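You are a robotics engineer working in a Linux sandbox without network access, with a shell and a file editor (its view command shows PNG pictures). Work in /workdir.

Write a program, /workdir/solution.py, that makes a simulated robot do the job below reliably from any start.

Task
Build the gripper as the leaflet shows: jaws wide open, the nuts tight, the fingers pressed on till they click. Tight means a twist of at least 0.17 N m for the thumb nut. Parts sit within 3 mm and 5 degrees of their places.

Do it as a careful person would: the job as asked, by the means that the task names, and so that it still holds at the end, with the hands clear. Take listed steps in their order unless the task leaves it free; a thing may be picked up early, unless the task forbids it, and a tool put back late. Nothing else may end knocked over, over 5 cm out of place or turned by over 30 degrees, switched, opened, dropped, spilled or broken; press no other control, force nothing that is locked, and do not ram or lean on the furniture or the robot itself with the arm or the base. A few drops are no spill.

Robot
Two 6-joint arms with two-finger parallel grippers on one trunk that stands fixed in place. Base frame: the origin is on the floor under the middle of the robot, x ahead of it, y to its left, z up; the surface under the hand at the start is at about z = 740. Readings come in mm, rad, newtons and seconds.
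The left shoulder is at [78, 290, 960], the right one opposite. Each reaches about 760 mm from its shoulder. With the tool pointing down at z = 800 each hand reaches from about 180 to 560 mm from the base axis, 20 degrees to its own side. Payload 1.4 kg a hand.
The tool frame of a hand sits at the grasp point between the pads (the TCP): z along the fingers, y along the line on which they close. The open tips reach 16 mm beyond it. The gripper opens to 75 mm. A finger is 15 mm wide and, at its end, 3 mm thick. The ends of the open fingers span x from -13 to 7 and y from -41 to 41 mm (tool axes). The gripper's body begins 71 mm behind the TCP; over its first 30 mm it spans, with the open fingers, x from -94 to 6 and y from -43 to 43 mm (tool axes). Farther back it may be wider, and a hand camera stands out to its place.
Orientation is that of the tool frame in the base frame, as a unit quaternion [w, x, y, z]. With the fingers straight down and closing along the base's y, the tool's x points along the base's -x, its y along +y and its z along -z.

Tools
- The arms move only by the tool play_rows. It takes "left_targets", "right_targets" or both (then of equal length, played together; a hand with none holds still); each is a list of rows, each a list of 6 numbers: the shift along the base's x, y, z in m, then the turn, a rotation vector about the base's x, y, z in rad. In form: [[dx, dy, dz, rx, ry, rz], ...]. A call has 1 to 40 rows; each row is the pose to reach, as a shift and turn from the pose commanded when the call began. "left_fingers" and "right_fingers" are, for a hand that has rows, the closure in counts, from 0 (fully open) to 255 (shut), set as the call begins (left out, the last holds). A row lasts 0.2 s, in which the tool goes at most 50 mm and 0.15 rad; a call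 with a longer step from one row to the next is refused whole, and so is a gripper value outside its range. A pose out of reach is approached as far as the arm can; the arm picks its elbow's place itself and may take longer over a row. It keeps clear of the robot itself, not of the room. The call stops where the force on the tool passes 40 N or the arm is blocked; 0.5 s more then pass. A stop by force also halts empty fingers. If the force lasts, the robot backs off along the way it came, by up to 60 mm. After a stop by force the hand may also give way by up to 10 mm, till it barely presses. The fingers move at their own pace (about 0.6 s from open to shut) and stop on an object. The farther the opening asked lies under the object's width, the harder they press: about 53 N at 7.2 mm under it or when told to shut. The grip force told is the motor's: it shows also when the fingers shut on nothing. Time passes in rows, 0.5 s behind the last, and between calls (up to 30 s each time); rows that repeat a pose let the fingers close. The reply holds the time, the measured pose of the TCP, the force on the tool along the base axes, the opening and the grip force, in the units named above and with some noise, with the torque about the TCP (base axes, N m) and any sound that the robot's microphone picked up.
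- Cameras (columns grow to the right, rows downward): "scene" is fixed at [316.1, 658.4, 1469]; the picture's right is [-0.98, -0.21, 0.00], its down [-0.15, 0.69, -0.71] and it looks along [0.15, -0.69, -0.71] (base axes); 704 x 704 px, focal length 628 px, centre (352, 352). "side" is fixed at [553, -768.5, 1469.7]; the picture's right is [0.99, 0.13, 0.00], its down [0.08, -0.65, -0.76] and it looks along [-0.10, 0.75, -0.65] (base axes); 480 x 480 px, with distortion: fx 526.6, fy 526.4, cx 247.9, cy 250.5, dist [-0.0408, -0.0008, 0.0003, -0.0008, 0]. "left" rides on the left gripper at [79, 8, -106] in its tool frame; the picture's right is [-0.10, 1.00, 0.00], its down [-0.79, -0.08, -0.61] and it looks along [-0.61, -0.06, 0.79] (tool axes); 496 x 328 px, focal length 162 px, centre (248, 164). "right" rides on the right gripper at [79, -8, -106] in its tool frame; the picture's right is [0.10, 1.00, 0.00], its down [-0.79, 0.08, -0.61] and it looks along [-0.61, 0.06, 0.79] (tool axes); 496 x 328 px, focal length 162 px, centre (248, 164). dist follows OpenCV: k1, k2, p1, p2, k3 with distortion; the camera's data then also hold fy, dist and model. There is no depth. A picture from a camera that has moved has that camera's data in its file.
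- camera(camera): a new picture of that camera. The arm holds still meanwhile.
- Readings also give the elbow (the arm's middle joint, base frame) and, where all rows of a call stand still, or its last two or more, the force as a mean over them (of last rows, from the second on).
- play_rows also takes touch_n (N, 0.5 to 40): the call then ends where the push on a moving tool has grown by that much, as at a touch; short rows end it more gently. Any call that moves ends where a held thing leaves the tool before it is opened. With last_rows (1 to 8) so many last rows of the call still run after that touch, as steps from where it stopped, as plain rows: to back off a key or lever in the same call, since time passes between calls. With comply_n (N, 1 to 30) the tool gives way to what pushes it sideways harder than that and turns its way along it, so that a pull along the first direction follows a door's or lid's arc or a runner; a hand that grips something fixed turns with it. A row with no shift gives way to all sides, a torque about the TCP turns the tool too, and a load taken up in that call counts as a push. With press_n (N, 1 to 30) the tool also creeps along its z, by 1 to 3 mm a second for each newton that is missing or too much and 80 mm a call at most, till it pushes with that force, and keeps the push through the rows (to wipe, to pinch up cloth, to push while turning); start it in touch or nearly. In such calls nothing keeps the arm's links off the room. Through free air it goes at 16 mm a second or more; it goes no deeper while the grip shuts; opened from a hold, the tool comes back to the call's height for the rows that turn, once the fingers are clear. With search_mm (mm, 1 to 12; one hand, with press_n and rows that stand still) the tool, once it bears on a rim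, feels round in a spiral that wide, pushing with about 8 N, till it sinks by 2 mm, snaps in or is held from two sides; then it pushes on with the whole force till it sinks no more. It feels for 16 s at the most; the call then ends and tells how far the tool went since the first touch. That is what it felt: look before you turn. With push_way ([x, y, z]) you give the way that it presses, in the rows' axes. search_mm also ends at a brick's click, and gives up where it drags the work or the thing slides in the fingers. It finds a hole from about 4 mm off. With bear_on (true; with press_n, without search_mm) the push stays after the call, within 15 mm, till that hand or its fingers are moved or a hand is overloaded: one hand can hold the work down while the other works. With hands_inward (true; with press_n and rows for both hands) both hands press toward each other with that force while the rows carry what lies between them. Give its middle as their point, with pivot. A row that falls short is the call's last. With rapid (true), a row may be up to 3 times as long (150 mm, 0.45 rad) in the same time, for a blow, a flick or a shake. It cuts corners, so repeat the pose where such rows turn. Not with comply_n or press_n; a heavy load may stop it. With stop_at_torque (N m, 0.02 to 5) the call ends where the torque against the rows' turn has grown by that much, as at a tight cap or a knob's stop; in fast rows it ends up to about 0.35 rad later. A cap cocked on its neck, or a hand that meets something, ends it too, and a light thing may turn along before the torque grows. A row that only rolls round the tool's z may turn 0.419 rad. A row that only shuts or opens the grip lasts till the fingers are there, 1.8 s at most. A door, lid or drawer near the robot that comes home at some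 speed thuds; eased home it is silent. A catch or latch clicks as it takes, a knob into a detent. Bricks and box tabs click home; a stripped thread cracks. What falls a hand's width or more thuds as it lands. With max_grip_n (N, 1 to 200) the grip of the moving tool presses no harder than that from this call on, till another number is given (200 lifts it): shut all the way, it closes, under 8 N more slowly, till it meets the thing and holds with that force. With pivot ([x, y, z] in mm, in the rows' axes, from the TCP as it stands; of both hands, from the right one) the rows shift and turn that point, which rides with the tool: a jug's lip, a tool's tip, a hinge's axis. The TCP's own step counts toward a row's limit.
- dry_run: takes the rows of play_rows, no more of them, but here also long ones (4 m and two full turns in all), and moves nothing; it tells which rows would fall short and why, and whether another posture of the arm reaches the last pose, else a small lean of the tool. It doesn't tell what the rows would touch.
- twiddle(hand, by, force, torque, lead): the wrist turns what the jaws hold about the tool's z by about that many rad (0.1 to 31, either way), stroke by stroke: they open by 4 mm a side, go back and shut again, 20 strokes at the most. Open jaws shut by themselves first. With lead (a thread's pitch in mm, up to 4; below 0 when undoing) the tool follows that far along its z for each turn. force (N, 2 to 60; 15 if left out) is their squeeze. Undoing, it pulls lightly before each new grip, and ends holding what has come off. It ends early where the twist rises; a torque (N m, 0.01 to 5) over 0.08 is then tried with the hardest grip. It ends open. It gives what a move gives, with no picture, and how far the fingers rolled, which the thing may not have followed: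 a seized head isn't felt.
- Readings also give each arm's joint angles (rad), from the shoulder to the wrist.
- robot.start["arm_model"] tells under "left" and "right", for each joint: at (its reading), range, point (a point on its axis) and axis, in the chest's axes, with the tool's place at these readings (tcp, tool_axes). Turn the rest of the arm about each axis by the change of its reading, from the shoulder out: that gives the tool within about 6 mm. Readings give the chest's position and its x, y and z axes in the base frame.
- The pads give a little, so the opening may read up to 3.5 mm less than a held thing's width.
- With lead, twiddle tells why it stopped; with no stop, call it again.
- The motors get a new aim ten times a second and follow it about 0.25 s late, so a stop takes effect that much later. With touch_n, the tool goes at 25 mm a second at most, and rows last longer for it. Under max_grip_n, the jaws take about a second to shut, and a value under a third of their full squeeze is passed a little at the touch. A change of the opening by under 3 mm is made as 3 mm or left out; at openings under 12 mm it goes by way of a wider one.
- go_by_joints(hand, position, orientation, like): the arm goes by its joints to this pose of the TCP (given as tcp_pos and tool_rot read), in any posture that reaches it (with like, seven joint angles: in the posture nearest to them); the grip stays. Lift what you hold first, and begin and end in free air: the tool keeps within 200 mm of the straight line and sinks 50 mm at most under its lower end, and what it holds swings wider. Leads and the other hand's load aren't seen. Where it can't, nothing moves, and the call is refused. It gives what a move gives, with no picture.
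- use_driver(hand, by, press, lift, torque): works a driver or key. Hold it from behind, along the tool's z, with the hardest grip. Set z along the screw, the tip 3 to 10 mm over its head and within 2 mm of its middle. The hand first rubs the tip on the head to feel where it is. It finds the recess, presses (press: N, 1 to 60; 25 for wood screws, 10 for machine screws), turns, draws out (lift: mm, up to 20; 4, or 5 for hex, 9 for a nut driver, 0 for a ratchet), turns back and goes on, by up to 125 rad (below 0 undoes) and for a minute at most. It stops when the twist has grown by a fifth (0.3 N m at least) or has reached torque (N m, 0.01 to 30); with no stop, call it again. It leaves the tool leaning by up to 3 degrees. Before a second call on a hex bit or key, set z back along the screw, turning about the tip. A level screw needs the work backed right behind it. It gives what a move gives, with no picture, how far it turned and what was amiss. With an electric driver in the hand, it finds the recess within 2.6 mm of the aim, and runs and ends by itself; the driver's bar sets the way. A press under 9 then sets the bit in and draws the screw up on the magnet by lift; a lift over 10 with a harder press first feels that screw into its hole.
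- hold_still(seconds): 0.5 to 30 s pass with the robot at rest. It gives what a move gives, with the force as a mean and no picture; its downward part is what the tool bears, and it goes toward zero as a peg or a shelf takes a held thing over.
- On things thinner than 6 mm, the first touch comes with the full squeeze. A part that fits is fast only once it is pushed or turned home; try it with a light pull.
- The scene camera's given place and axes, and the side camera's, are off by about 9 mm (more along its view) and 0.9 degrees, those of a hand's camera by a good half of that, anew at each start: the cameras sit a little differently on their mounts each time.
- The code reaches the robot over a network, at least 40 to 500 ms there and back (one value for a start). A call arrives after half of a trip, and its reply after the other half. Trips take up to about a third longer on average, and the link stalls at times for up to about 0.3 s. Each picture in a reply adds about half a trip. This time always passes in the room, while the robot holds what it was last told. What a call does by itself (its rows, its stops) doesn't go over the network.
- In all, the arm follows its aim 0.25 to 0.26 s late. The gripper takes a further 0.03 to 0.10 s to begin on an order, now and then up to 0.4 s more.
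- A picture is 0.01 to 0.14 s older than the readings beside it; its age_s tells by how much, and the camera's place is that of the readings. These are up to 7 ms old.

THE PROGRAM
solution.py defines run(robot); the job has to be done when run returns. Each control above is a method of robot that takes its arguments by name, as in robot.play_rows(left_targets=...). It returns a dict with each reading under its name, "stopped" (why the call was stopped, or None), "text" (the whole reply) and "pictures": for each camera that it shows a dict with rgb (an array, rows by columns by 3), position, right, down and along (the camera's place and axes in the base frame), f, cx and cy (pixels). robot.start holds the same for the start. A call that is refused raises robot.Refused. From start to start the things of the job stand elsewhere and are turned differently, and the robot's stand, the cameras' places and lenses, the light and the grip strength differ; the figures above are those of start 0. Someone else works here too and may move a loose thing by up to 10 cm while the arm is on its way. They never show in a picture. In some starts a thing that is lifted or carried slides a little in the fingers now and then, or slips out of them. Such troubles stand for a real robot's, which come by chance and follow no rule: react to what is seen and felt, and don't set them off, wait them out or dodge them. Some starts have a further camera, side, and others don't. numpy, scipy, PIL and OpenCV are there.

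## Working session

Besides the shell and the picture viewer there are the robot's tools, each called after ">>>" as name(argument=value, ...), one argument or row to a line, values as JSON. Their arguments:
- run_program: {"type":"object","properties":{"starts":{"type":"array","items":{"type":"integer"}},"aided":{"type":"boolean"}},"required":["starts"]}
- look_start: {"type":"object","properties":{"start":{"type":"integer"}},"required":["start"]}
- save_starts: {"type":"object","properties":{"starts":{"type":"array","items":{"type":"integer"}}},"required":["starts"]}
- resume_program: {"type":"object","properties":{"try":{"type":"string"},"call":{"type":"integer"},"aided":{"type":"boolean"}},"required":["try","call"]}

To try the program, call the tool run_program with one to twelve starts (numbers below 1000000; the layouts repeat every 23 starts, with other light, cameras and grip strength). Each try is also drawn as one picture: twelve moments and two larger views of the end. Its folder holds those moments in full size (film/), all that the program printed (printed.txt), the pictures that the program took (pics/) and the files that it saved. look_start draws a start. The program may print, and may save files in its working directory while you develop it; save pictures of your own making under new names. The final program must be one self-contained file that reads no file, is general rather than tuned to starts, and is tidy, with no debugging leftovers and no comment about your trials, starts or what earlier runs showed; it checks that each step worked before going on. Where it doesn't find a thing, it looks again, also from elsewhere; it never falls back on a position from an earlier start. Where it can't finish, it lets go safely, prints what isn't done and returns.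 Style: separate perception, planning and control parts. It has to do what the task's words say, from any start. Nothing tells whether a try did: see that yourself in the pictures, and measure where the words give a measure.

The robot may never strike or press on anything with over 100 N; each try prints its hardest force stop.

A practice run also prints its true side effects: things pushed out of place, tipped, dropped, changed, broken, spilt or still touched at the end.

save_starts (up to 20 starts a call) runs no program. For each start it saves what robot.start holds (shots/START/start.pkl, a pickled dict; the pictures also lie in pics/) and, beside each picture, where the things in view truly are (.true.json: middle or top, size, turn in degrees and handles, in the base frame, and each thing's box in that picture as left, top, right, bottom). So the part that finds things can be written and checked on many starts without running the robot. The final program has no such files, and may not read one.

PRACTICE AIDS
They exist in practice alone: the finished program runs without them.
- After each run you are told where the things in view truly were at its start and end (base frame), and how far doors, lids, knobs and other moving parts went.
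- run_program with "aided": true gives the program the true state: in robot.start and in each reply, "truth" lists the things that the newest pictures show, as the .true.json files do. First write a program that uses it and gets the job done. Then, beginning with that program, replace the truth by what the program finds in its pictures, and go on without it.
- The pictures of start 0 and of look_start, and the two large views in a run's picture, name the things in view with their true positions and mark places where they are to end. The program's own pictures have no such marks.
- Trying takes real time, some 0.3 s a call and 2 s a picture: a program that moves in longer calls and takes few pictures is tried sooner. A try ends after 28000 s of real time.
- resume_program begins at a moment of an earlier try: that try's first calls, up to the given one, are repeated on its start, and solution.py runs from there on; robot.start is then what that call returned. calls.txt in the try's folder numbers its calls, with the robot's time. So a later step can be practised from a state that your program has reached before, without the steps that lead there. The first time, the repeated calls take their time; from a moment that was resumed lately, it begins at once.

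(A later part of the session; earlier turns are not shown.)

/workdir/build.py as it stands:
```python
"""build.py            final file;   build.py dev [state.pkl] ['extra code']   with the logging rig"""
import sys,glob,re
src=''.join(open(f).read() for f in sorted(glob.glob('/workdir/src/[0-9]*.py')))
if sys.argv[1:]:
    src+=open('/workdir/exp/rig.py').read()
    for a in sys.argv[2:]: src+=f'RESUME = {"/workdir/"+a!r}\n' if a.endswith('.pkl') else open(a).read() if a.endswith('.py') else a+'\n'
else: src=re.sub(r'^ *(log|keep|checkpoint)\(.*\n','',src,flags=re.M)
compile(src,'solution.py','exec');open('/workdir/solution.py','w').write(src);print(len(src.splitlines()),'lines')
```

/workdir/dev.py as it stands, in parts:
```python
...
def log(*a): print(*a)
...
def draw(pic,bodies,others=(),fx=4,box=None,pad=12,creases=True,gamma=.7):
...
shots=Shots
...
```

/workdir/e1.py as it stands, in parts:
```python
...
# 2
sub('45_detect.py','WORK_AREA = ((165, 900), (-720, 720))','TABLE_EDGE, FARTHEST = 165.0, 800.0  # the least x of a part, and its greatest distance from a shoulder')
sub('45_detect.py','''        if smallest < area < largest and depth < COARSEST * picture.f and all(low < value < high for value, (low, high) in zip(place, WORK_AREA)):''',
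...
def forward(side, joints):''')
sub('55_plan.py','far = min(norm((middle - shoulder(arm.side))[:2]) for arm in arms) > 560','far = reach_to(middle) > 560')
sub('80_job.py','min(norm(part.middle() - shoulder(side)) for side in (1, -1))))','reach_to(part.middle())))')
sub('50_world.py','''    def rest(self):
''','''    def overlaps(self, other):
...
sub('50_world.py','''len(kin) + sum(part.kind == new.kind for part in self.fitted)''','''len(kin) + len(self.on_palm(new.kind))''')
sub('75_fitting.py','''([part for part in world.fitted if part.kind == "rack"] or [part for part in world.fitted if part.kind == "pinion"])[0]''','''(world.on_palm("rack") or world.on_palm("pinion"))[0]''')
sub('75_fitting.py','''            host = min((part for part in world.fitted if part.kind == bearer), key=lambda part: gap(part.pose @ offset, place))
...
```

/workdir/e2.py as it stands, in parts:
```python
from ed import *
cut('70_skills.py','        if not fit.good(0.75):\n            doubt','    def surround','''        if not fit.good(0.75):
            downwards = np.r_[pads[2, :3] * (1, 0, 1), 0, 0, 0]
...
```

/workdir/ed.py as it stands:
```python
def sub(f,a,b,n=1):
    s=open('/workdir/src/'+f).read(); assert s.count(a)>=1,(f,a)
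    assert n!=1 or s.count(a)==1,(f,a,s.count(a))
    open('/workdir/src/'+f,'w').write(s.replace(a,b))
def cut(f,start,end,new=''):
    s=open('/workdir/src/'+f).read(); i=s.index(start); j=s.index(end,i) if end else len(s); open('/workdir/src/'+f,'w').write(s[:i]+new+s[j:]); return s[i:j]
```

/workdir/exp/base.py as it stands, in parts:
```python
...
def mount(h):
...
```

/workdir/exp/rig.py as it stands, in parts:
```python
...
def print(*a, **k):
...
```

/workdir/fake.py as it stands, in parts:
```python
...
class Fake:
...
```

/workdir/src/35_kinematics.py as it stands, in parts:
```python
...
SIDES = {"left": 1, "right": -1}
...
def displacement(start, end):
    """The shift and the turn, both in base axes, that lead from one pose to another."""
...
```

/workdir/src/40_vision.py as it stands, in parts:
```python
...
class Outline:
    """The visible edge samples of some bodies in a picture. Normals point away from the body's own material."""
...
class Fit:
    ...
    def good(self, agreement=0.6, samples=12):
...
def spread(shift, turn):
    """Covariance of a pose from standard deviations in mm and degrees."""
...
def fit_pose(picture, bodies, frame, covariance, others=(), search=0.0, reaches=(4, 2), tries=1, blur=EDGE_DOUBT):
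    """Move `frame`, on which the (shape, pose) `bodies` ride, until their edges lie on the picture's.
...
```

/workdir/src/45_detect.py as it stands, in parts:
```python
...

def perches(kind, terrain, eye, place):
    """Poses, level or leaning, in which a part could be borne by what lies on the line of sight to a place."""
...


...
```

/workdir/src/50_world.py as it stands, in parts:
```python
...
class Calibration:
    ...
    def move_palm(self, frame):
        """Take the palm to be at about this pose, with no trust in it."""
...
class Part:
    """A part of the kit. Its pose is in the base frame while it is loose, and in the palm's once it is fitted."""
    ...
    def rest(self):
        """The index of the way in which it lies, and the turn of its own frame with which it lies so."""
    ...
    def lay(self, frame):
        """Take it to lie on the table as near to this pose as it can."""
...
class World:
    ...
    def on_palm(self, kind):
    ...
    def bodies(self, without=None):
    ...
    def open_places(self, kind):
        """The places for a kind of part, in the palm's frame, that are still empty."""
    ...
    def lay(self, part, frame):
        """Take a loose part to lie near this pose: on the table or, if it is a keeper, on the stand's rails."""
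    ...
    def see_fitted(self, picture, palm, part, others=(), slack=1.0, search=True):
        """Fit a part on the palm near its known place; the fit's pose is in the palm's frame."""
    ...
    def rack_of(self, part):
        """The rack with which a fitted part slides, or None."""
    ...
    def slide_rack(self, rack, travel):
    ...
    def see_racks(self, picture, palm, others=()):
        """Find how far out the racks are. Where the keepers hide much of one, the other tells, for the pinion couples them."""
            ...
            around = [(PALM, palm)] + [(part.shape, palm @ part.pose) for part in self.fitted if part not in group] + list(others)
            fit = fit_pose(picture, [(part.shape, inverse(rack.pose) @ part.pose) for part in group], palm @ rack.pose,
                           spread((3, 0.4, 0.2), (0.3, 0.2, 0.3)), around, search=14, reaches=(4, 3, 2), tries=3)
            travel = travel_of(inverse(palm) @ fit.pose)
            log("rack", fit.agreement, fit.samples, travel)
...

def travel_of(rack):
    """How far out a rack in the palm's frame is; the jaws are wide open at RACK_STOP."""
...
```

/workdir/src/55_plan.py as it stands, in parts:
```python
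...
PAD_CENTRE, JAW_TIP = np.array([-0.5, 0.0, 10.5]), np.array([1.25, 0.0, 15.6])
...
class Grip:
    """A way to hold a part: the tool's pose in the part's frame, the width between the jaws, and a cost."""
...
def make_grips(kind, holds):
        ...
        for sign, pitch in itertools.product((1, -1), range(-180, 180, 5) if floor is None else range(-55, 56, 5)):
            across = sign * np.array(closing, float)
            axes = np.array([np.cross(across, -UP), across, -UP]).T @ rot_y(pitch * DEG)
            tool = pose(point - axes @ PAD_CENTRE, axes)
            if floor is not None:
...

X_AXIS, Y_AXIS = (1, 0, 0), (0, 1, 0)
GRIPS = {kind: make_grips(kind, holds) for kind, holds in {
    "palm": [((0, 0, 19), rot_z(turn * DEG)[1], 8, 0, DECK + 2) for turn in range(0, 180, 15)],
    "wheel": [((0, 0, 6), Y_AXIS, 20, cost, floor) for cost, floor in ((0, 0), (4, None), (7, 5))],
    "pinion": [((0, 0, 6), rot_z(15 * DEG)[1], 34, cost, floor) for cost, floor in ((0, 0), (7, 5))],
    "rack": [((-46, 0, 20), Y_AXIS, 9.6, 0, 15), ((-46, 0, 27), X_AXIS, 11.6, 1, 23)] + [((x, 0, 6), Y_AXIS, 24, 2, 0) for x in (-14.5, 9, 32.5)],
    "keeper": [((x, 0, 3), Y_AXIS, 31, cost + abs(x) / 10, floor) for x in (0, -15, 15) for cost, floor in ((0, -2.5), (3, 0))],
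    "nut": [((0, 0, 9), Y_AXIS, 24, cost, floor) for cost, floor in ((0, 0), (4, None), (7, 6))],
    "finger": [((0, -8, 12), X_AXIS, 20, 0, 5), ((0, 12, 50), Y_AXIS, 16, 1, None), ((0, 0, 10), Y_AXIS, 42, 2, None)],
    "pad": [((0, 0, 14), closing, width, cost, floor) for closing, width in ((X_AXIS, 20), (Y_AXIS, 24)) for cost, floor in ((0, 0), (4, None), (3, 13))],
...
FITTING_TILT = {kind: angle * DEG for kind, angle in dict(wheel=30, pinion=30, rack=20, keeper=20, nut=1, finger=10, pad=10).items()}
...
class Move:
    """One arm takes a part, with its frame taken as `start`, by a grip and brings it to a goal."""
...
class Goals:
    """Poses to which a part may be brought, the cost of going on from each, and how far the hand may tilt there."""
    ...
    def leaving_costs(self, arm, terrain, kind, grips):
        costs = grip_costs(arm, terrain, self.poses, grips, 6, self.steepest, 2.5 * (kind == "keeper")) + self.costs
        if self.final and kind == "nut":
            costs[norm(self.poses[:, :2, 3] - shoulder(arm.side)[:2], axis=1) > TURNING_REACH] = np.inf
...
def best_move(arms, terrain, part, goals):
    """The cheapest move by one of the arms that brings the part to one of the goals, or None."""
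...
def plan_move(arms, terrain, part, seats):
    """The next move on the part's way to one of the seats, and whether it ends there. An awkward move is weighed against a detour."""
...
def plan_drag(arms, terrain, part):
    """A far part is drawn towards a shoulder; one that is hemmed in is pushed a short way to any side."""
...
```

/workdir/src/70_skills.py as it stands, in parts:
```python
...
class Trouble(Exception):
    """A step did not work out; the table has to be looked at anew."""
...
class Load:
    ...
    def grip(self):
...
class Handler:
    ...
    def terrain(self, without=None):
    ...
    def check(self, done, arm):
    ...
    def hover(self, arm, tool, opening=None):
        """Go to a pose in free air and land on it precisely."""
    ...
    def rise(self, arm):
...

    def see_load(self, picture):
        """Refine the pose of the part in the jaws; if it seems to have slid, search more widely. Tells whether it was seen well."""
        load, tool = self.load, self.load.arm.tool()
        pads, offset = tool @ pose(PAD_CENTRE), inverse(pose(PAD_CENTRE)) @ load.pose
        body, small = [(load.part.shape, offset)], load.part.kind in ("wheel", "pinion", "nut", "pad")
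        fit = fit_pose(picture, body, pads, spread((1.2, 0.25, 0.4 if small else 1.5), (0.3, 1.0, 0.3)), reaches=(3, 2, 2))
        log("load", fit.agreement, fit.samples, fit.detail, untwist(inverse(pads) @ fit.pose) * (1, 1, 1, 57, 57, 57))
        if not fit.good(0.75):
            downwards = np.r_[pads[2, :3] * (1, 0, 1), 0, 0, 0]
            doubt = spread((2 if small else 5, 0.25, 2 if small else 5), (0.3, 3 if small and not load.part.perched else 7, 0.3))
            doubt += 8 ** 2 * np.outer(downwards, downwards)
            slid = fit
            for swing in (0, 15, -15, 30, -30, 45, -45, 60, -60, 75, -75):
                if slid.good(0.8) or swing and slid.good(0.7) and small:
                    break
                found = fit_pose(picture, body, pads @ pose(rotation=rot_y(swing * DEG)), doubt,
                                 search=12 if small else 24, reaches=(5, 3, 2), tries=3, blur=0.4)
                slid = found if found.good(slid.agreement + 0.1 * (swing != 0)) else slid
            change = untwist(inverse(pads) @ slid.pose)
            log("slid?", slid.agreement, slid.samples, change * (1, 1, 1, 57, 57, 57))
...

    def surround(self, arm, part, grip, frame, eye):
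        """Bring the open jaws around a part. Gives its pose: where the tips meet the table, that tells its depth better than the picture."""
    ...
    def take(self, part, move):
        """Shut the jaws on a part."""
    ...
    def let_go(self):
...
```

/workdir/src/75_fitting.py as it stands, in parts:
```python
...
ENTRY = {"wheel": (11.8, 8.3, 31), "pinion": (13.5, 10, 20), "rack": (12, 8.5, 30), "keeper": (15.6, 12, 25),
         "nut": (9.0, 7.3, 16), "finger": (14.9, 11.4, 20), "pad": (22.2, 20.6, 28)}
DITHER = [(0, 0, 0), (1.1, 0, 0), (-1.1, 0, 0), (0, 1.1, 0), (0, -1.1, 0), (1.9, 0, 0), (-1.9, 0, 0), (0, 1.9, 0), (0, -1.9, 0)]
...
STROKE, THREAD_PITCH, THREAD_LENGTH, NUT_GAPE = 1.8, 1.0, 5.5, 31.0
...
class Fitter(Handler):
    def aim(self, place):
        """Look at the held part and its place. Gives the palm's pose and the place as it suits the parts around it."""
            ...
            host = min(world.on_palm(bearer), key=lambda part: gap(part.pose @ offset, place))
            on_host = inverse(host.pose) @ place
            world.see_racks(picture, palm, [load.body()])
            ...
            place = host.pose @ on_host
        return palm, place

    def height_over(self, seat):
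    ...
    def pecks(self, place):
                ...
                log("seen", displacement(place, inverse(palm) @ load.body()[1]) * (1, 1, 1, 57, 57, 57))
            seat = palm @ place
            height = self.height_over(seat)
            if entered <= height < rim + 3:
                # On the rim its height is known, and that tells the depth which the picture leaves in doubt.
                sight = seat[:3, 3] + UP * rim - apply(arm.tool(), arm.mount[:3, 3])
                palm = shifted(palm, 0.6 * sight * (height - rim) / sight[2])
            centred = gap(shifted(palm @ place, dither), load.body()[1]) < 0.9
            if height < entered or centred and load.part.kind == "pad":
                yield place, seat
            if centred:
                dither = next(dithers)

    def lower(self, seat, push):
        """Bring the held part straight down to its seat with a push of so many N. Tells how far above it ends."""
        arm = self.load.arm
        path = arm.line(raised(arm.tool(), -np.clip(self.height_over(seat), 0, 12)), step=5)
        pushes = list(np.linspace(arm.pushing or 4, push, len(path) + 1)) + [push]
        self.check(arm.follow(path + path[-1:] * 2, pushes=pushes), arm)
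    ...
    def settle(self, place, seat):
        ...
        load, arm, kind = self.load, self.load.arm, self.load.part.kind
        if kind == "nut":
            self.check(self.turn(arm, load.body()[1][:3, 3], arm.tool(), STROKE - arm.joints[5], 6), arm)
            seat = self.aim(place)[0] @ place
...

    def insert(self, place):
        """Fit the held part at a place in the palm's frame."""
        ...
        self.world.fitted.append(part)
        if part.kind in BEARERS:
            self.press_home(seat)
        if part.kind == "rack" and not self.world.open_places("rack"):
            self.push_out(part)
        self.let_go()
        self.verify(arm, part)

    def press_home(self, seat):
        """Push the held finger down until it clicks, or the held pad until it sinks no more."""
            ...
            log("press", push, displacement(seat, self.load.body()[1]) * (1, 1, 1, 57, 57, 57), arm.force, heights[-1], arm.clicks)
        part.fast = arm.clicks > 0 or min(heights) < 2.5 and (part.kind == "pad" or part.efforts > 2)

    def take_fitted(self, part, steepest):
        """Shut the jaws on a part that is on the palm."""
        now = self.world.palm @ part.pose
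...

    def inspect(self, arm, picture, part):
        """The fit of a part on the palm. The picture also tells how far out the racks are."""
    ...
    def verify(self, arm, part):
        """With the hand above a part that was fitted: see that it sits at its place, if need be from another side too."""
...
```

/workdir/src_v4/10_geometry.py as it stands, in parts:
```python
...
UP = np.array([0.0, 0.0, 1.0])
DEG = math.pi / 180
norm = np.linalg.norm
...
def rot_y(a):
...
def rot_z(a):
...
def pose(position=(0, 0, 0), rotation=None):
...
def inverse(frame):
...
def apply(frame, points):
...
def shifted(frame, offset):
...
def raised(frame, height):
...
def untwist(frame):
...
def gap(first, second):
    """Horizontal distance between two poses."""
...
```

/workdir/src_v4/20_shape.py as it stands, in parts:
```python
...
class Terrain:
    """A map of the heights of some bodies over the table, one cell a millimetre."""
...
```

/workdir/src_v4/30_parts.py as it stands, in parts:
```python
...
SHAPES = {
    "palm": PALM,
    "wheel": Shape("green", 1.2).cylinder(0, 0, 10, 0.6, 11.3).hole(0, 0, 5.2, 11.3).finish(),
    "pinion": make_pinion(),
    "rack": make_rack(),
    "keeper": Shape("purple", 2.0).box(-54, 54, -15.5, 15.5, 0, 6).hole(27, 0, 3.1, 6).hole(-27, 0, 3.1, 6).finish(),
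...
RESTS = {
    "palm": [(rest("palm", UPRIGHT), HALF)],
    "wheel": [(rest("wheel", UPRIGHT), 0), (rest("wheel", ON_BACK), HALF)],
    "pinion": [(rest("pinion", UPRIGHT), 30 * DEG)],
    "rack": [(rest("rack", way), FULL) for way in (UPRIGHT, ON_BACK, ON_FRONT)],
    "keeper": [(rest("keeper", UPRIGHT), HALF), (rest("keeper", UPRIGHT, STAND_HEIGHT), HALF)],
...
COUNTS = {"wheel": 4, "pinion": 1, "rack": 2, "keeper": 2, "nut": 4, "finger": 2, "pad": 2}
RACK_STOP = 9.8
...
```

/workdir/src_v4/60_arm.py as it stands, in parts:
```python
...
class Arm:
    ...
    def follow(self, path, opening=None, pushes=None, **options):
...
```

View /workdir/v/a.png

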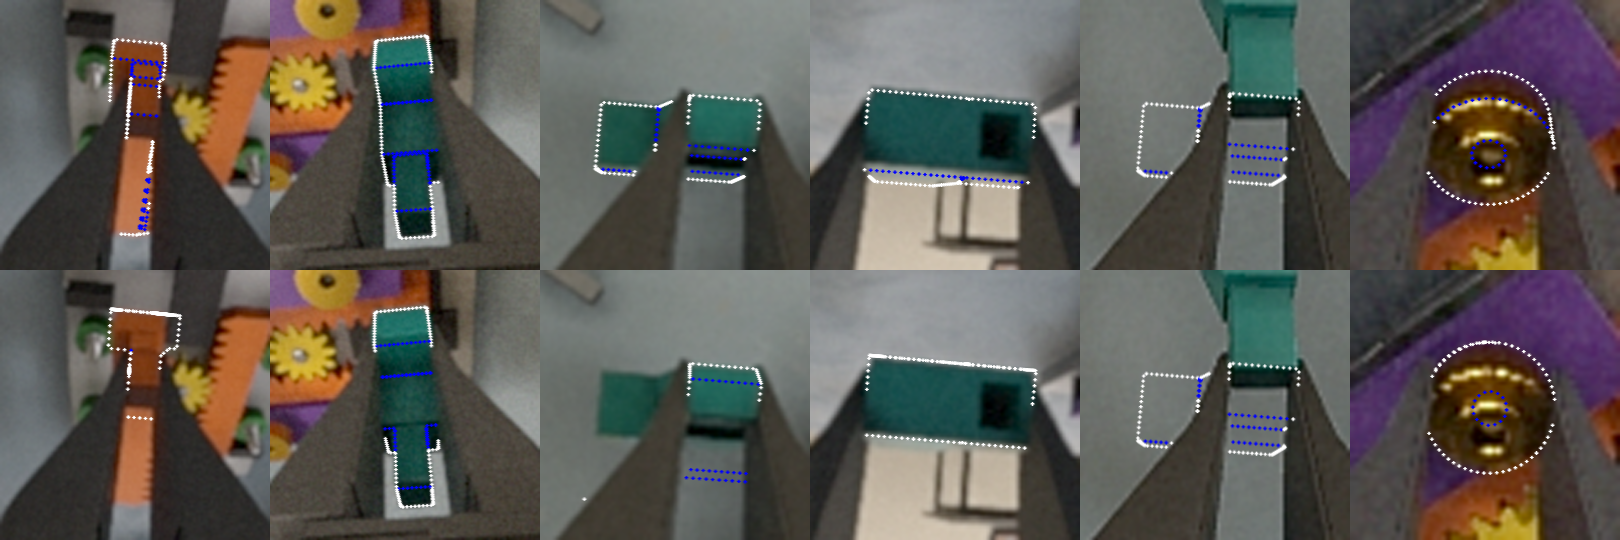

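```bash
cd /workdir; cat > e3.py <<'E'
from ed import *
cut('70_skills.py','    def see_load','    def surround','''    def see_load(self, picture):
        """Refine the pose of the part in the jaws; if it seems to have slid, search more widely. Tells whether it was seen well."""
        load, tool = self.load, self.load.arm.tool()
        pads, offset = tool @ pose(PAD_CENTRE), inverse(pose(PAD_CENTRE)) @ load.pose
        body, small = [(load.part.shape, offset)], load.part.kind in ("wheel", "pinion", "nut", "pad")
        fit = fit_pose(picture, body, pads, spread((1.2, 0.25, 0.4 if small else 1.5), (0.3, 1.0, 0.3)), reaches=(3, 2, 2))
        log("load", fit.agreement, fit.samples, fit.detail, untwist(inverse(pads) @ fit.pose) * (1, 1, 1, 57, 57, 57))
        if not fit.good(0.75):
            slid = find_slid(picture, body, pads, fit, small and not load.part.perched)
            change = untwist(inverse(pads) @ slid.pose)
            far = norm(change[:3]) > 4.5 or norm(change[3:]) > 4 * DEG
            log("slid?", slid.agreement, slid.samples, change * (1, 1, 1, 57, 57, 57))
            if slid.good(max(0.75, fit.agreement + (0.22 if far else 0.1))):
                fit, load.has_slid = slid, load.has_slid or far
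        if fit.good(0.7):
            load.pose = inverse(tool) @ fit.pose @ offset
        return fit.good(0.55)

''')
sub('45_detect.py','''def perches(''','''def find_slid(picture, body, pads, poor, compact):
    """Search for a held body that may have slid down or swung between the `pads`; `poor` is its fit where it was expected."""
    downwards, shift = np.r_[pads[2, :3] * (1, 0, 1), 0, 0, 0], 2 if compact else 5
    doubt = spread((shift, 0.25, shift), (0.3, 3 if compact else 7, 0.3)) + 8 ** 2 * np.outer(downwards, downwards)
    best = poor
    for swing in sorted(range(-105, 106, 15), key=abs) if poor.agreement < 0.5 else [0]:
        fit = fit_pose(picture, body, pads @ pose(rotation=rot_y(swing * DEG)), doubt, search=12 if compact else 24, reaches=(5, 3, 2), tries=3, blur=0.4)
        if fit.good(best.agreement + 0.05, 0.7 * poor.samples):
            best = fit
        if best.good(0.8):
            break
    return best


def perches(''')
# 8, 9
sub('75_fitting.py','"nut": (9.0, 7.3, 16)','"nut": (9.0, 8.1, 16)')
cut('75_fitting.py','''            seat = palm @ place
            height = self.height_over(seat)
''','    def lower','''            seat = palm @ place
            on_rim = self.to_rim(seat, rim) if self.height_over(seat) >= entered else 0
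            centred = gap(shifted(seat, dither + on_rim), load.body()[1]) < 0.9
            if self.height_over(seat) < entered or centred and load.part.kind == "pad":
                yield place, seat
                on_rim = self.to_rim(seat, rim) if load.part.kind != "nut" else 0
            palm = shifted(palm, on_rim)
            if centred:
                dither = next(dithers)

    def to_rim(self, seat, rim):
        """On the rim the held part's height is known, and that tells the depth which the picture leaves in doubt. Gives the seat's shift."""
        arm, excess = self.load.arm, self.height_over(seat) - rim
        sight = seat[:3, 3] + UP * rim - apply(arm.tool(), arm.mount[:3, 3])
        return sight / sight[2] * (excess - np.clip(0.4 * excess, -0.7, 0.7)) * (-4 < excess < 6)

''')
cut('75_fitting.py','''        if kind == "nut":
            self.check(self.turn''','    def insert','''        if kind != "nut":
            deep = ENTRY[kind][0] - 7.5 if kind in BEARERS else 2.5
            return any(self.lower(seat, push) < deep for push in ((6,) if kind == "pad" else (6, 11)))
        start = arm.tool()
        self.check(self.turn(arm, load.body()[1][:3, 3], start, STROKE - arm.joints[5], 6), arm)
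        seat = self.aim(place)[0] @ place
        log("first turn", displacement(seat, load.body()[1]) * (1, 1, 1, 57, 57, 57), arm.force, arm.torque)
        if gap(seat, load.body()[1]) < 3 and self.height_over(seat) < ENTRY[kind][1] - 0.3:
            return True
        self.rise(arm)
        self.hover(arm, raised(start, 30))
        return False

''')
# 6
cut('75_fitting.py','''        if part.kind in BEARERS:
            self.press_home(seat)
''','    def press_home','''        if part.kind in BEARERS:
            self.press_home(seat)
        elif part.kind == "rack" and not self.world.open_places("rack"):
            self.push_out()
        self.let_go()
        self.verify(arm, part)

''')
sub('75_fitting.py','''(part.kind == "pad" or part.efforts > 2)
''','''(part.kind == "pad" or part.efforts > 2)
        if part.fast:
            self.push_out(seat)
''')
cut('75_fitting.py','    def take_fitted','    def inspect','''    def plan_take(self, part, steepest):
        """How to shut the jaws on a part that is on the palm, or None."""
        now = self.world.palm @ part.pose
        move = best_move(self.arms, self.terrain(part), Part(part.kind, now), Goals([now], steepest))
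        return move and Move(move.cost, move.arm, Grip(inverse(now) @ move.start @ move.grip.tool, move.grip.width, 0), now)

    def press_again(self, part):
        move = self.plan_take(part, FITTING_TILT[part.kind])
        if move is None:
            raise Trouble(f"the {part.kind} on the palm cannot be gripped")
        self.take(part, move)
        bearer, offset = BEARERS[part.kind]
        part.pose = min((host.pose @ offset for host in self.world.on_palm(bearer)), key=lambda place: gap(place, part.pose))
        move.arm.clicks = 0
        self.lower(self.world.palm @ part.pose, 6)
        self.press_home(self.world.palm @ part.pose)
        self.let_go()
        self.verify(move.arm, part)

    def push_out(self, seat=None):
        """With the jaws on a rack or on what it bears: slide it to its stop. `seat` is where the held part was when last seen."""
        arm, world = self.load.arm, self.world
        rack = world.rack_of(self.load.part)
        outwards = world.palm[:3, 0] * np.sign(rack.pose[1, 3])
        arm.relax()
        travel = travel_of(rack.pose) + (0 if seat is None else outwards @ (self.load.body()[1] - seat)[:3, 3])
        log("push out", travel)
        if seat is None or travel < RACK_STOP - 1:
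            path = arm.line(shifted(arm.tool(), outwards * (RACK_STOP + 1.5 - travel)), step=1.5)
            self.check(arm.follow(path + path[-1:]), arm)
            for each in world.on_palm("rack"):
                world.slide_rack(each, RACK_STOP - 0.3)

    def widen(self):
        """Open the built gripper's jaws by sliding a rack, or what it bears, to its stop."""
        world = self.world
        moves = {part: move for part in world.fitted if part.fast and world.rack_of(part) and (move := self.plan_take(part, FITTING_TILT["wheel"]))}
        if not moves:
            raise Trouble("no grip reaches the racks")
        handle = min(moves, key=lambda part: moves[part].cost + 2 * travel_of(world.rack_of(part).pose) + 2 * (part.kind == "pad"))
        self.take(handle, moves[handle])
        self.push_out()
        self.let_go()
        self.verify(moves[handle].arm, handle)

''')
E
python3 e3.py; python3 t58.py 021; cat > t59.py <<'E'
# every kind x rest has a plan?
from dev import *
import fake
def tilt(T): return round(math.degrees(math.acos(-T[2,2]*.99999)))
r=fake.Fake(0);arms=[Arm(r,n) for n in SIDES];W=World(arms);W.calibration.move_palm(pose((345,0,740),rot_z(1.4)))
for kind in COUNTS:
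    if kind in BEARERS:
        for p in W.open_places(BEARERS[kind][0]): W.fitted.append(Part(BEARERS[kind][0],p))
    for idx,(lying,per) in enumerate(RESTS[kind]):
        row=[]
        for at,turn in (((480,60),0),((330,-330),1.0),((560,-250),2.2),((600,0),4),((250,200),5)):
            part=Part(kind,pose((*at,0),rot_z(turn))@lying);W.loose=[part];o=''
            if kind=='keeper' and idx==1: continue
            for n in range(6):
                move,final=plan_move(arms,Terrain(W.bodies(part)),part,[W.palm@s for s in W.open_places(kind)])
                if not move:
                    d=plan_drag(arms,Terrain(W.bodies(part)),part)
                    if not d: o+='NO';break
                    o+='D';part.pose=shifted(part.pose,d.shift*.9);continue
                if final: o+='F';break
                part.lay(move.goal);o+=str(part.rest()[0])
            row.append(o)
        print(kind,idx,*row,flush=True)
E
python3 t59.py
```

```text
46 73 187pa 0.27>0.98(3,4,3d) 1
47 43 0
48 38 0
50 49 124fi 0.23>0.56(7,9,32d)? 1
51 37 0
52 46 0
54 89 0
55 63 110fi 0.29>0.84(-5,9,-42d) 111fi 0.33>0.82(-3,8,-38d) 112fi 0.45>0.86(-3,10,-30d) 113fi 0.46>0.86(-3,10,-30d) 114fi 0.40>0.85(-3,10,-31d) 115fi 0.34>0.89(-3,7,-41d) 116fi 0.38>0.89(-3,6,-41d) 117fi 0.47>0.75(-3,6,-42d)? 118fi 0.42>0.86(-2,7,-38d) 13
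58 46 0
59 76 0
60 49 0
67 53 39pi 0.55>0.55(1,0,-1d)? 77nu 0.54>0.54(0,0,0d)? 91nu 0.48>0.62(-0,-1,-14d)? 3
wheel 0 F F F 0F F
wheel 1 0F 0F 10F 0F 10F
pinion 0 F F F 0F F
rack 0 F F F 0F F
rack 1 0F 0F DDDDDD 0F DDDDDD
rack 2 DDD0F DDDDDD 0F DDDDDD 0F
keeper 0 F F F 0F F
keeper 1
nut 0 F F F 0F F
nut 1 20F 20F 20F 20F 20F
nut 2 0F 0F 20F 0F 20F
finger 0 F F F 0F F
finger 1 10F 0F 10F 10F 0F
finger 2 20F 0F 0F 0F 20F
finger 3 0F 0F 0F DDDDD3 0F
pad 0 F F F 0F F
pad 1 10F 0F 10F 10F 0F
pad 2 0F 0F 20F 0F 20F
pad 3 20F 10F 20F 20F 20F
```

```bash
cd /workdir; cat > e4.py <<'E'
from ed import *
sub('55_plan.py','''            across = sign * np.array(closing, float)
            axes = np.array([np.cross(across, -UP), across, -UP]).T @ rot_y(pitch * DEG)''','''            across = sign * np.array(closing, float)
            down = np.array(Y_AXIS) if across[2] else -UP
            axes = np.array([np.cross(across, down), across, down]).T @ rot_y(pitch * DEG)''')
sub('55_plan.py','''X_AXIS, Y_AXIS = (1, 0, 0), (0, 1, 0)
''','''X_AXIS, Y_AXIS = (1, 0, 0), (0, 1, 0)
RESCUE = 8  # the cost of a grip that serves only to turn a fallen part
''')
sub('55_plan.py''',''' + [((x, 0, 6), Y_AXIS, 24, 2, 0) for x in (-14.5, 9, 32.5)],''',''' + [((x, 0, 6), Y_AXIS, 24, 2, 0) for x in (-14.5, 9, 32.5)]
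            + [((0, -2, 6), UP, 12, RESCUE, None)],''')
sub('55_plan.py','''((0, 0, 10), Y_AXIS, 42, 2, None)],''','''((0, 0, 10), Y_AXIS, 42, 2, None),
               ((0, 9, 20), X_AXIS, 20, RESCUE, None)],''')
sub('55_plan.py','''        if self.final and kind == "nut":''','''        if self.final:
            costs[:, [grip.cost >= RESCUE for grip in grips]] = np.inf
        if self.final and kind == "nut":''')
E
python3 e4.py; python3 t59.py | grep -E "rack|finger"; cat > t57.py <<'E'
from dev import *
s=shots('021_start50')[124];tool=s['hand'][2];pads=tool@pose(PAD_CENTRE);offset=inverse(pads)@s['B'][-1][1];body=[(SHAPES['finger'],offset)];R=[]
for pitch in range(-180,180,15):
    f=fit_pose(s['pic'],body,pads@pose(rotation=rot_y(pitch*DEG)),spread((8,.25,10),(.3,8,.3)),search=24,reaches=(5,3,2),tries=3)
    R.append((f.agreement,f.detail,f.samples,untwist(inverse(pads)@f.pose)*(1,1,1,57,57,57),f.pose))
R.sort(key=lambda r:-r[0])
for r in R[:4]: print(*r[:4])
print(pads[2,:3],Outline(s['pic'],[s['B'][-1]]).contour.sum())
cv2.imwrite('v/a.png',draw(s['pic'],[(SHAPES['finger'],R[0][4]@offset)],fx=400,pad=35)[:,:,::-1])
E
python3 t57.py
```

```text
rack 0 F F F 0F F
rack 1 0F 0F 10F 0F 10F
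rack 2 20F 20F 0F 20F 0F
finger 0 F F F 0F F
finger 1 10F 0F 10F 10F 0F
finger 2 20F 0F 0F 0F 20F
finger 3 0F 0F 0F 30F 0F
0.5409466456242548 0.47244094488188976 150 [ 4.413  0.215 15.124  0.069 57.176 -0.034]
0.5254608285693668 0.0 154 [ -8.269  -0.205  28.849   0.149 142.489  -0.065]
0.5034344723219677 0.0 153 [ -8.57   -0.264  29.369   0.138 142.45   -0.138]
0.4752851848902593 0.0 54 [ -0.599   0.239   1.454   0.03  -88.234   0.031]
[ 0.704 -0.    -0.71 ] 114
```

```bash
cd /workdir; cat > t60.py <<'E'
from dev import *
import dev
out=[];dev.log=lambda *a: out.append(a)
for d in sorted(glob.glob('runs/021_start*')):
    S=shots('/workdir/'+d);row=[]
    for i,s0 in enumerate(S.S):
        if s0['tag'] in('verify','both') and sum(k=='nut' and f[2,3]>760 for k,f in s0['bodies'])>=4 and S.S[i-1]['tag']!='both':
            s=S[i];W=World([]);P=s['B'][0][1];bod=s['bodies'][1:];oth=[]
            if s['tag']=='both': oth=[s['B'][-1]];bod=bod[:-1]
            for k,f in bod:
                if k!='stand' and gap(f,P)<90 and f[2,3]>750: p=Part(k,inverse(P)@f);p.fast=True;W.fitted.append(p)
            for r in W.on_palm('rack'): W.slide_rack(r,9.0)
            out.clear();W.see_racks(s['pic'],s['seen'],oth)
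            T=[t for t in s['truth'] or [] if 'rack' in t['name']]
            key=[k for k in T[0] if isinstance(T[0][k],(list,tuple)) and len(T[0][k])==3][0] if T else None
            tr=''
            if len(T)==2: tr='t%.1f'%(abs((np.array(T[0][key])-T[1][key])@P[:3,0])/2)
            row.append('|'.join('%.1f(%d)'%(o[3],o[1]*100) for o in out)+tr)
    print(d[14:],*row[-7:],flush=True)
E
python3 t60.py
```

```text
46
47 9.6(92)|8.8(72)t8.5 9.4(89)|8.8(57)t8.5 9.2(84)|8.4(71)t8.5 9.7(67)|8.7(69)t8.5 7.3(78)|5.8(51)t6.3 7.0(76)|8.7(64)t7.4 10.0(84)|8.7(68)t8.5
48 9.5(71)|9.2(80)t9.8 9.2(80)|9.3(72)t9.8 9.6(77)|9.2(78)t9.8 9.6(68)|9.0(84)t9.8 9.4(78)|9.1(78)t9.3 9.3(75)|9.2(61)t9.8 8.3(75)|9.6(73)t9.3
50 8.7(62)|10.0(88)t9.1 8.7(60)|9.7(93)t9.1 8.4(77)|9.7(53)t9.1 16.2(73)|9.9(76)t8.6 9.2(86)|9.2(76)t8.7 8.9(81)|9.3(85)t8.7 17.9(69)|9.4(91)t9.2
51 9.8(90)|8.7(48)t9.9 10.1(84)|8.7(81)t9.4 9.0(78)|8.1(75)t9.4 9.5(78)|7.8(87)t9.4 9.1(68)|8.3(85)t9.4 9.2(72)|6.8(76)t8.9 9.4(63)|9.4(86)t9.9
52 9.4(80)|9.6(68)t8.5 9.4(76)|9.5(65)t8.5 9.4(79)|9.2(86)t8.5 10.1(55)|8.7(87)t8.5 8.9(85)|9.8(81)t8.2 9.8(78)|8.5(90)t8.7 7.9(82)|9.4(85)t8.2
54 8.6(86)|9.5(61)t9.3 8.4(88)|9.6(58)t9.3 8.6(67)|9.6(84)t9.2 8.5(73)|9.7(89)t9.2 8.5(86)|9.6(58)t9.2 8.5(89)|9.6(60)t9.2 8.5(87)|9.6(58)t9.2
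55 8.7(71)|10.2(40)t8.9 8.9(83)|9.0(68)t8.9 8.4(85)|9.7(72)t8.9 8.7(94)|8.8(88)t8.9 7.3(55)|9.1(82)t8.4 8.7(53)|7.4(65)t8.9 9.7(76)|7.8(87)t8.8
58 9.5(80)|8.5(75)t8.1 9.2(91)|8.8(71)t8.1 9.3(81)|8.5(60)t8.1 9.4(84)|9.2(77)t8.8 9.6(91)|9.5(73)t9.2 9.6(83)|8.6(87)t9.2 10.1(91)|8.7(77)t9.2
59 9.0(87)|8.0(78)t8.8 8.5(80)|5.0(85)t8.3 9.1(81)|1.1(60)t8.3 8.9(78)|3.6(82)t9.3 8.9(80)|3.6(79)t9.3 8.5(86)|2.2(51)t9.3 9.0(77)|10.4(96)t9.3
60
67 9.2(81)|9.3(56)t8.1 9.4(85)|8.2(73)t7.6 9.6(84)|8.9(83)t8.1 8.9(74)|8.9(67)t7.6 6.9(61)|7.8(53)t6.1 9.3(81)|7.1(59)t7.6 9.0(66)|9.5(58)t8.6
```

```bash
cd /workdir; cat > e5.py <<'E'
from ed import *
sub('50_world.py','''            fit = fit_pose(picture, [(part.shape, inverse(rack.pose) @ part.pose) for part in group], palm @ rack.pose,
                           spread((3, 0.4, 0.2), (0.3, 0.2, 0.3)), around, search=14, reaches=(4, 3, 2), tries=3)
''','''            bodies = [(part.shape, np.eye(4) if part is rack else BEARERS["finger"][1]) for part in group]
            fit = fit_pose(picture, bodies, palm @ rack.pose, spread((3, 0.4, 0.2), (0.3, 0.2, 0.3)), around, search=14, reaches=(4, 3, 2), tries=3)
''')
cut('75_fitting.py','''            on_host = inverse''','''        return palm, place''','''            on_host = min((offset @ turn for turn in SYMMETRIES[kind]), key=lambda at: norm((host.pose @ at - place)[:3, :3]))
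            world.see_racks(picture, palm, [load.body()])
            fit = world.see_fitted(picture, palm, host, [load.body()], search=False)
            place = (fit.pose if fit.good(0.3) else host.pose) @ on_host
''')
E
python3 e5.py; python3 t60.py | cut -c1-190; python3 build.py; python3 undef.py; python3 build.py dev 'LIMIT[:]=3200,12'; sed -n 1,30p exp/rig.py; sed -n 47,200p exp/rig.py
```

```text
46
47 9.6(92)|8.8(72)t8.5 9.4(89)|8.8(57)t8.5 9.2(84)|8.4(71)t8.5 9.3(85)|8.7(69)t8.5 7.1(86)|5.9(49)t6.3 6.8(87)|8.8(62)t7.4 9.7(88)|9.0(71)t8.5
48 9.5(71)|9.2(80)t9.8 9.2(80)|9.3(72)t9.8 9.6(77)|9.2(78)t9.8 9.6(68)|9.0(84)t9.8 9.4(78)|9.1(78)t9.3 9.3(75)|9.2(61)t9.8 8.3(75)|9.6(73)t9.3
50 8.7(62)|10.0(88)t9.1 8.7(60)|9.7(93)t9.1 8.4(77)|9.7(53)t9.1 16.2(73)|9.9(76)t8.6 9.2(86)|9.2(76)t8.7 8.9(81)|9.3(85)t8.7 9.5(79)|9.4(91)t9.2
51 9.8(90)|8.7(48)t9.9 10.1(84)|8.7(81)t9.4 9.0(78)|8.1(75)t9.4 9.5(78)|7.8(87)t9.4 9.4(76)|8.3(85)t9.4 9.2(75)|7.0(88)t8.9 9.6(74)|9.8(81)t9.9
52 9.4(80)|9.6(68)t8.5 9.4(76)|9.5(65)t8.5 9.4(79)|9.2(86)t8.5 10.1(55)|8.7(87)t8.5 8.9(85)|9.8(81)t8.2 9.8(78)|8.5(90)t8.7 8.6(91)|9.4(85)t8.2
54 8.6(86)|9.5(61)t9.3 8.4(88)|9.6(58)t9.3 8.6(67)|9.6(84)t9.2 8.5(73)|9.7(89)t9.2 8.5(86)|9.6(58)t9.2 8.5(89)|9.6(60)t9.2 8.5(87)|9.6(58)t9.2
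55 8.7(71)|10.2(40)t8.9 8.9(83)|9.0(68)t8.9 8.4(85)|9.7(72)t8.9 8.7(94)|8.8(88)t8.9 7.9(82)|9.1(82)t8.4 9.5(93)|7.4(65)t8.9 9.4(89)|7.8(87)t8.8
58 9.5(80)|8.5(75)t8.1 9.2(91)|8.8(71)t8.1 9.3(81)|8.5(60)t8.1 9.4(84)|9.2(77)t8.8 9.6(91)|9.5(73)t9.2 9.6(83)|9.1(84)t9.2 10.1(91)|9.0(77)t9.2
59 9.5(92)|8.0(78)t8.8 9.2(80)|7.2(94)t8.3 9.1(89)|6.9(84)t8.3 9.4(78)|9.4(94)t9.3 9.3(81)|9.4(94)t9.3 9.1(92)|9.6(84)t9.3 9.5(85)|9.8(93)t9.3
60
67 9.2(81)|9.3(56)t8.1 9.4(85)|8.2(73)t7.6 9.6(84)|8.9(83)t8.1 8.6(78)|8.9(67)t7.6 6.8(76)|7.6(54)t6.1 9.5(89)|7.4(69)t7.6 9.2(84)|9.4(62)t8.6
2420 lines
undefined set()
attrs {'ORIGIN', 'SIZE'}
unused {'__len__', '_', 'run'}
2527 lines


# ---------------------------------------------------------------- development only
import pickle, time, traceback, sys, io
np.set_printoptions(precision=1, suppress=True, linewidth=200)
LOG, SHOTS, NOW, SPY = [], [], [0.0], [None]
OUT, LIMIT, COUNT = [], [2400, 7], [0]
def log(*a):
    print("%4.0f" % NOW[0], *[round(float(x), 2) if isinstance(x, (float, np.floating)) else (np.array2string(x, precision=2) if isinstance(x, np.ndarray) and np.abs(x).max(initial=0) < 1 else x) for x in a], flush=True, file=OUT[0])
_print = print
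def print(*a, **k):
    if "file" not in k: log("PRINT", *a); COUNT[0] += 1
    _print(*a, **k)
class Spy:
    def __init__(s, robot):
        s.r, s.start, s.Refused, s.truth, s.n = robot, robot.start, robot.Refused, robot.start.get("truth"), 0
    def __getattr__(s, name):
        def call(**kw):
            t0 = time.time(); o = getattr(s.r, name)(**kw)
            s.n += 1
            NOW[0] = o.get("time_s", NOW[0])
            if o.get("truth"): s.truth = o["truth"]
            LOG.append(dict(name=name, kw=kw, o={k: v for k, v in o.items() if k != "pictures"}, n=s.n, t0=t0, t1=time.time()))
            if o.get("stopped"): log("STOP", s.n, name, o["stopped"][:110])
            extra = [k for k in o if k not in KEYS and not k.startswith(("left", "right", "stop"))]
            if extra: log("call", s.n, name, str({k: o[k] for k in extra})[:250])
            return o
        return call
KEYS = {"arm_model", "stopped", "text", "time_s", "chest position", "chest axes", "truth", "pictures", "taken"}
NAMED = dict(SHAPES, stand=STAND)
    import os; os.makedirs("states", exist_ok=True)
    with open("states/%d.pkl" % SPY[0].n, "wb") as f: Saver(f).dump(builder)
    if NOW[0] > LIMIT[0] or COUNT[0] > LIMIT[1]: raise RuntimeError("dev limit")
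    log("-- checkpoint", SPY[0].n, builder.to_do()[:1], "cpu", round(time.process_time()))
RESUME = None
final_run = run
def run(robot):
    SPY[0] = spy = Spy(robot); OUT[:] = [open('full.txt', 'w')]
    try:
        if RESUME:
            spy.n = int(RESUME.split("/")[-1][:-4]); builder = Loader(open(RESUME, "rb")).load(); builder.work()
        else: final_run(spy)
    except Exception:
        log(traceback.format_exc()); _print('END', traceback.format_exc().strip().splitlines()[-1][:80])
    dump()
```

```bash
cd /workdir; python3 - <<'E'
from ed import *
sub('75_fitting.py','if seat is None or travel < RACK_STOP - 1:','if travel < RACK_STOP - 1 or not world.open_places(self.load.part.kind):')
E
python3 build.py dev 'LIMIT[:]=3200,12'; rm -rf src_v5; cp -r src src_v5
```

```text
2527 lines
```

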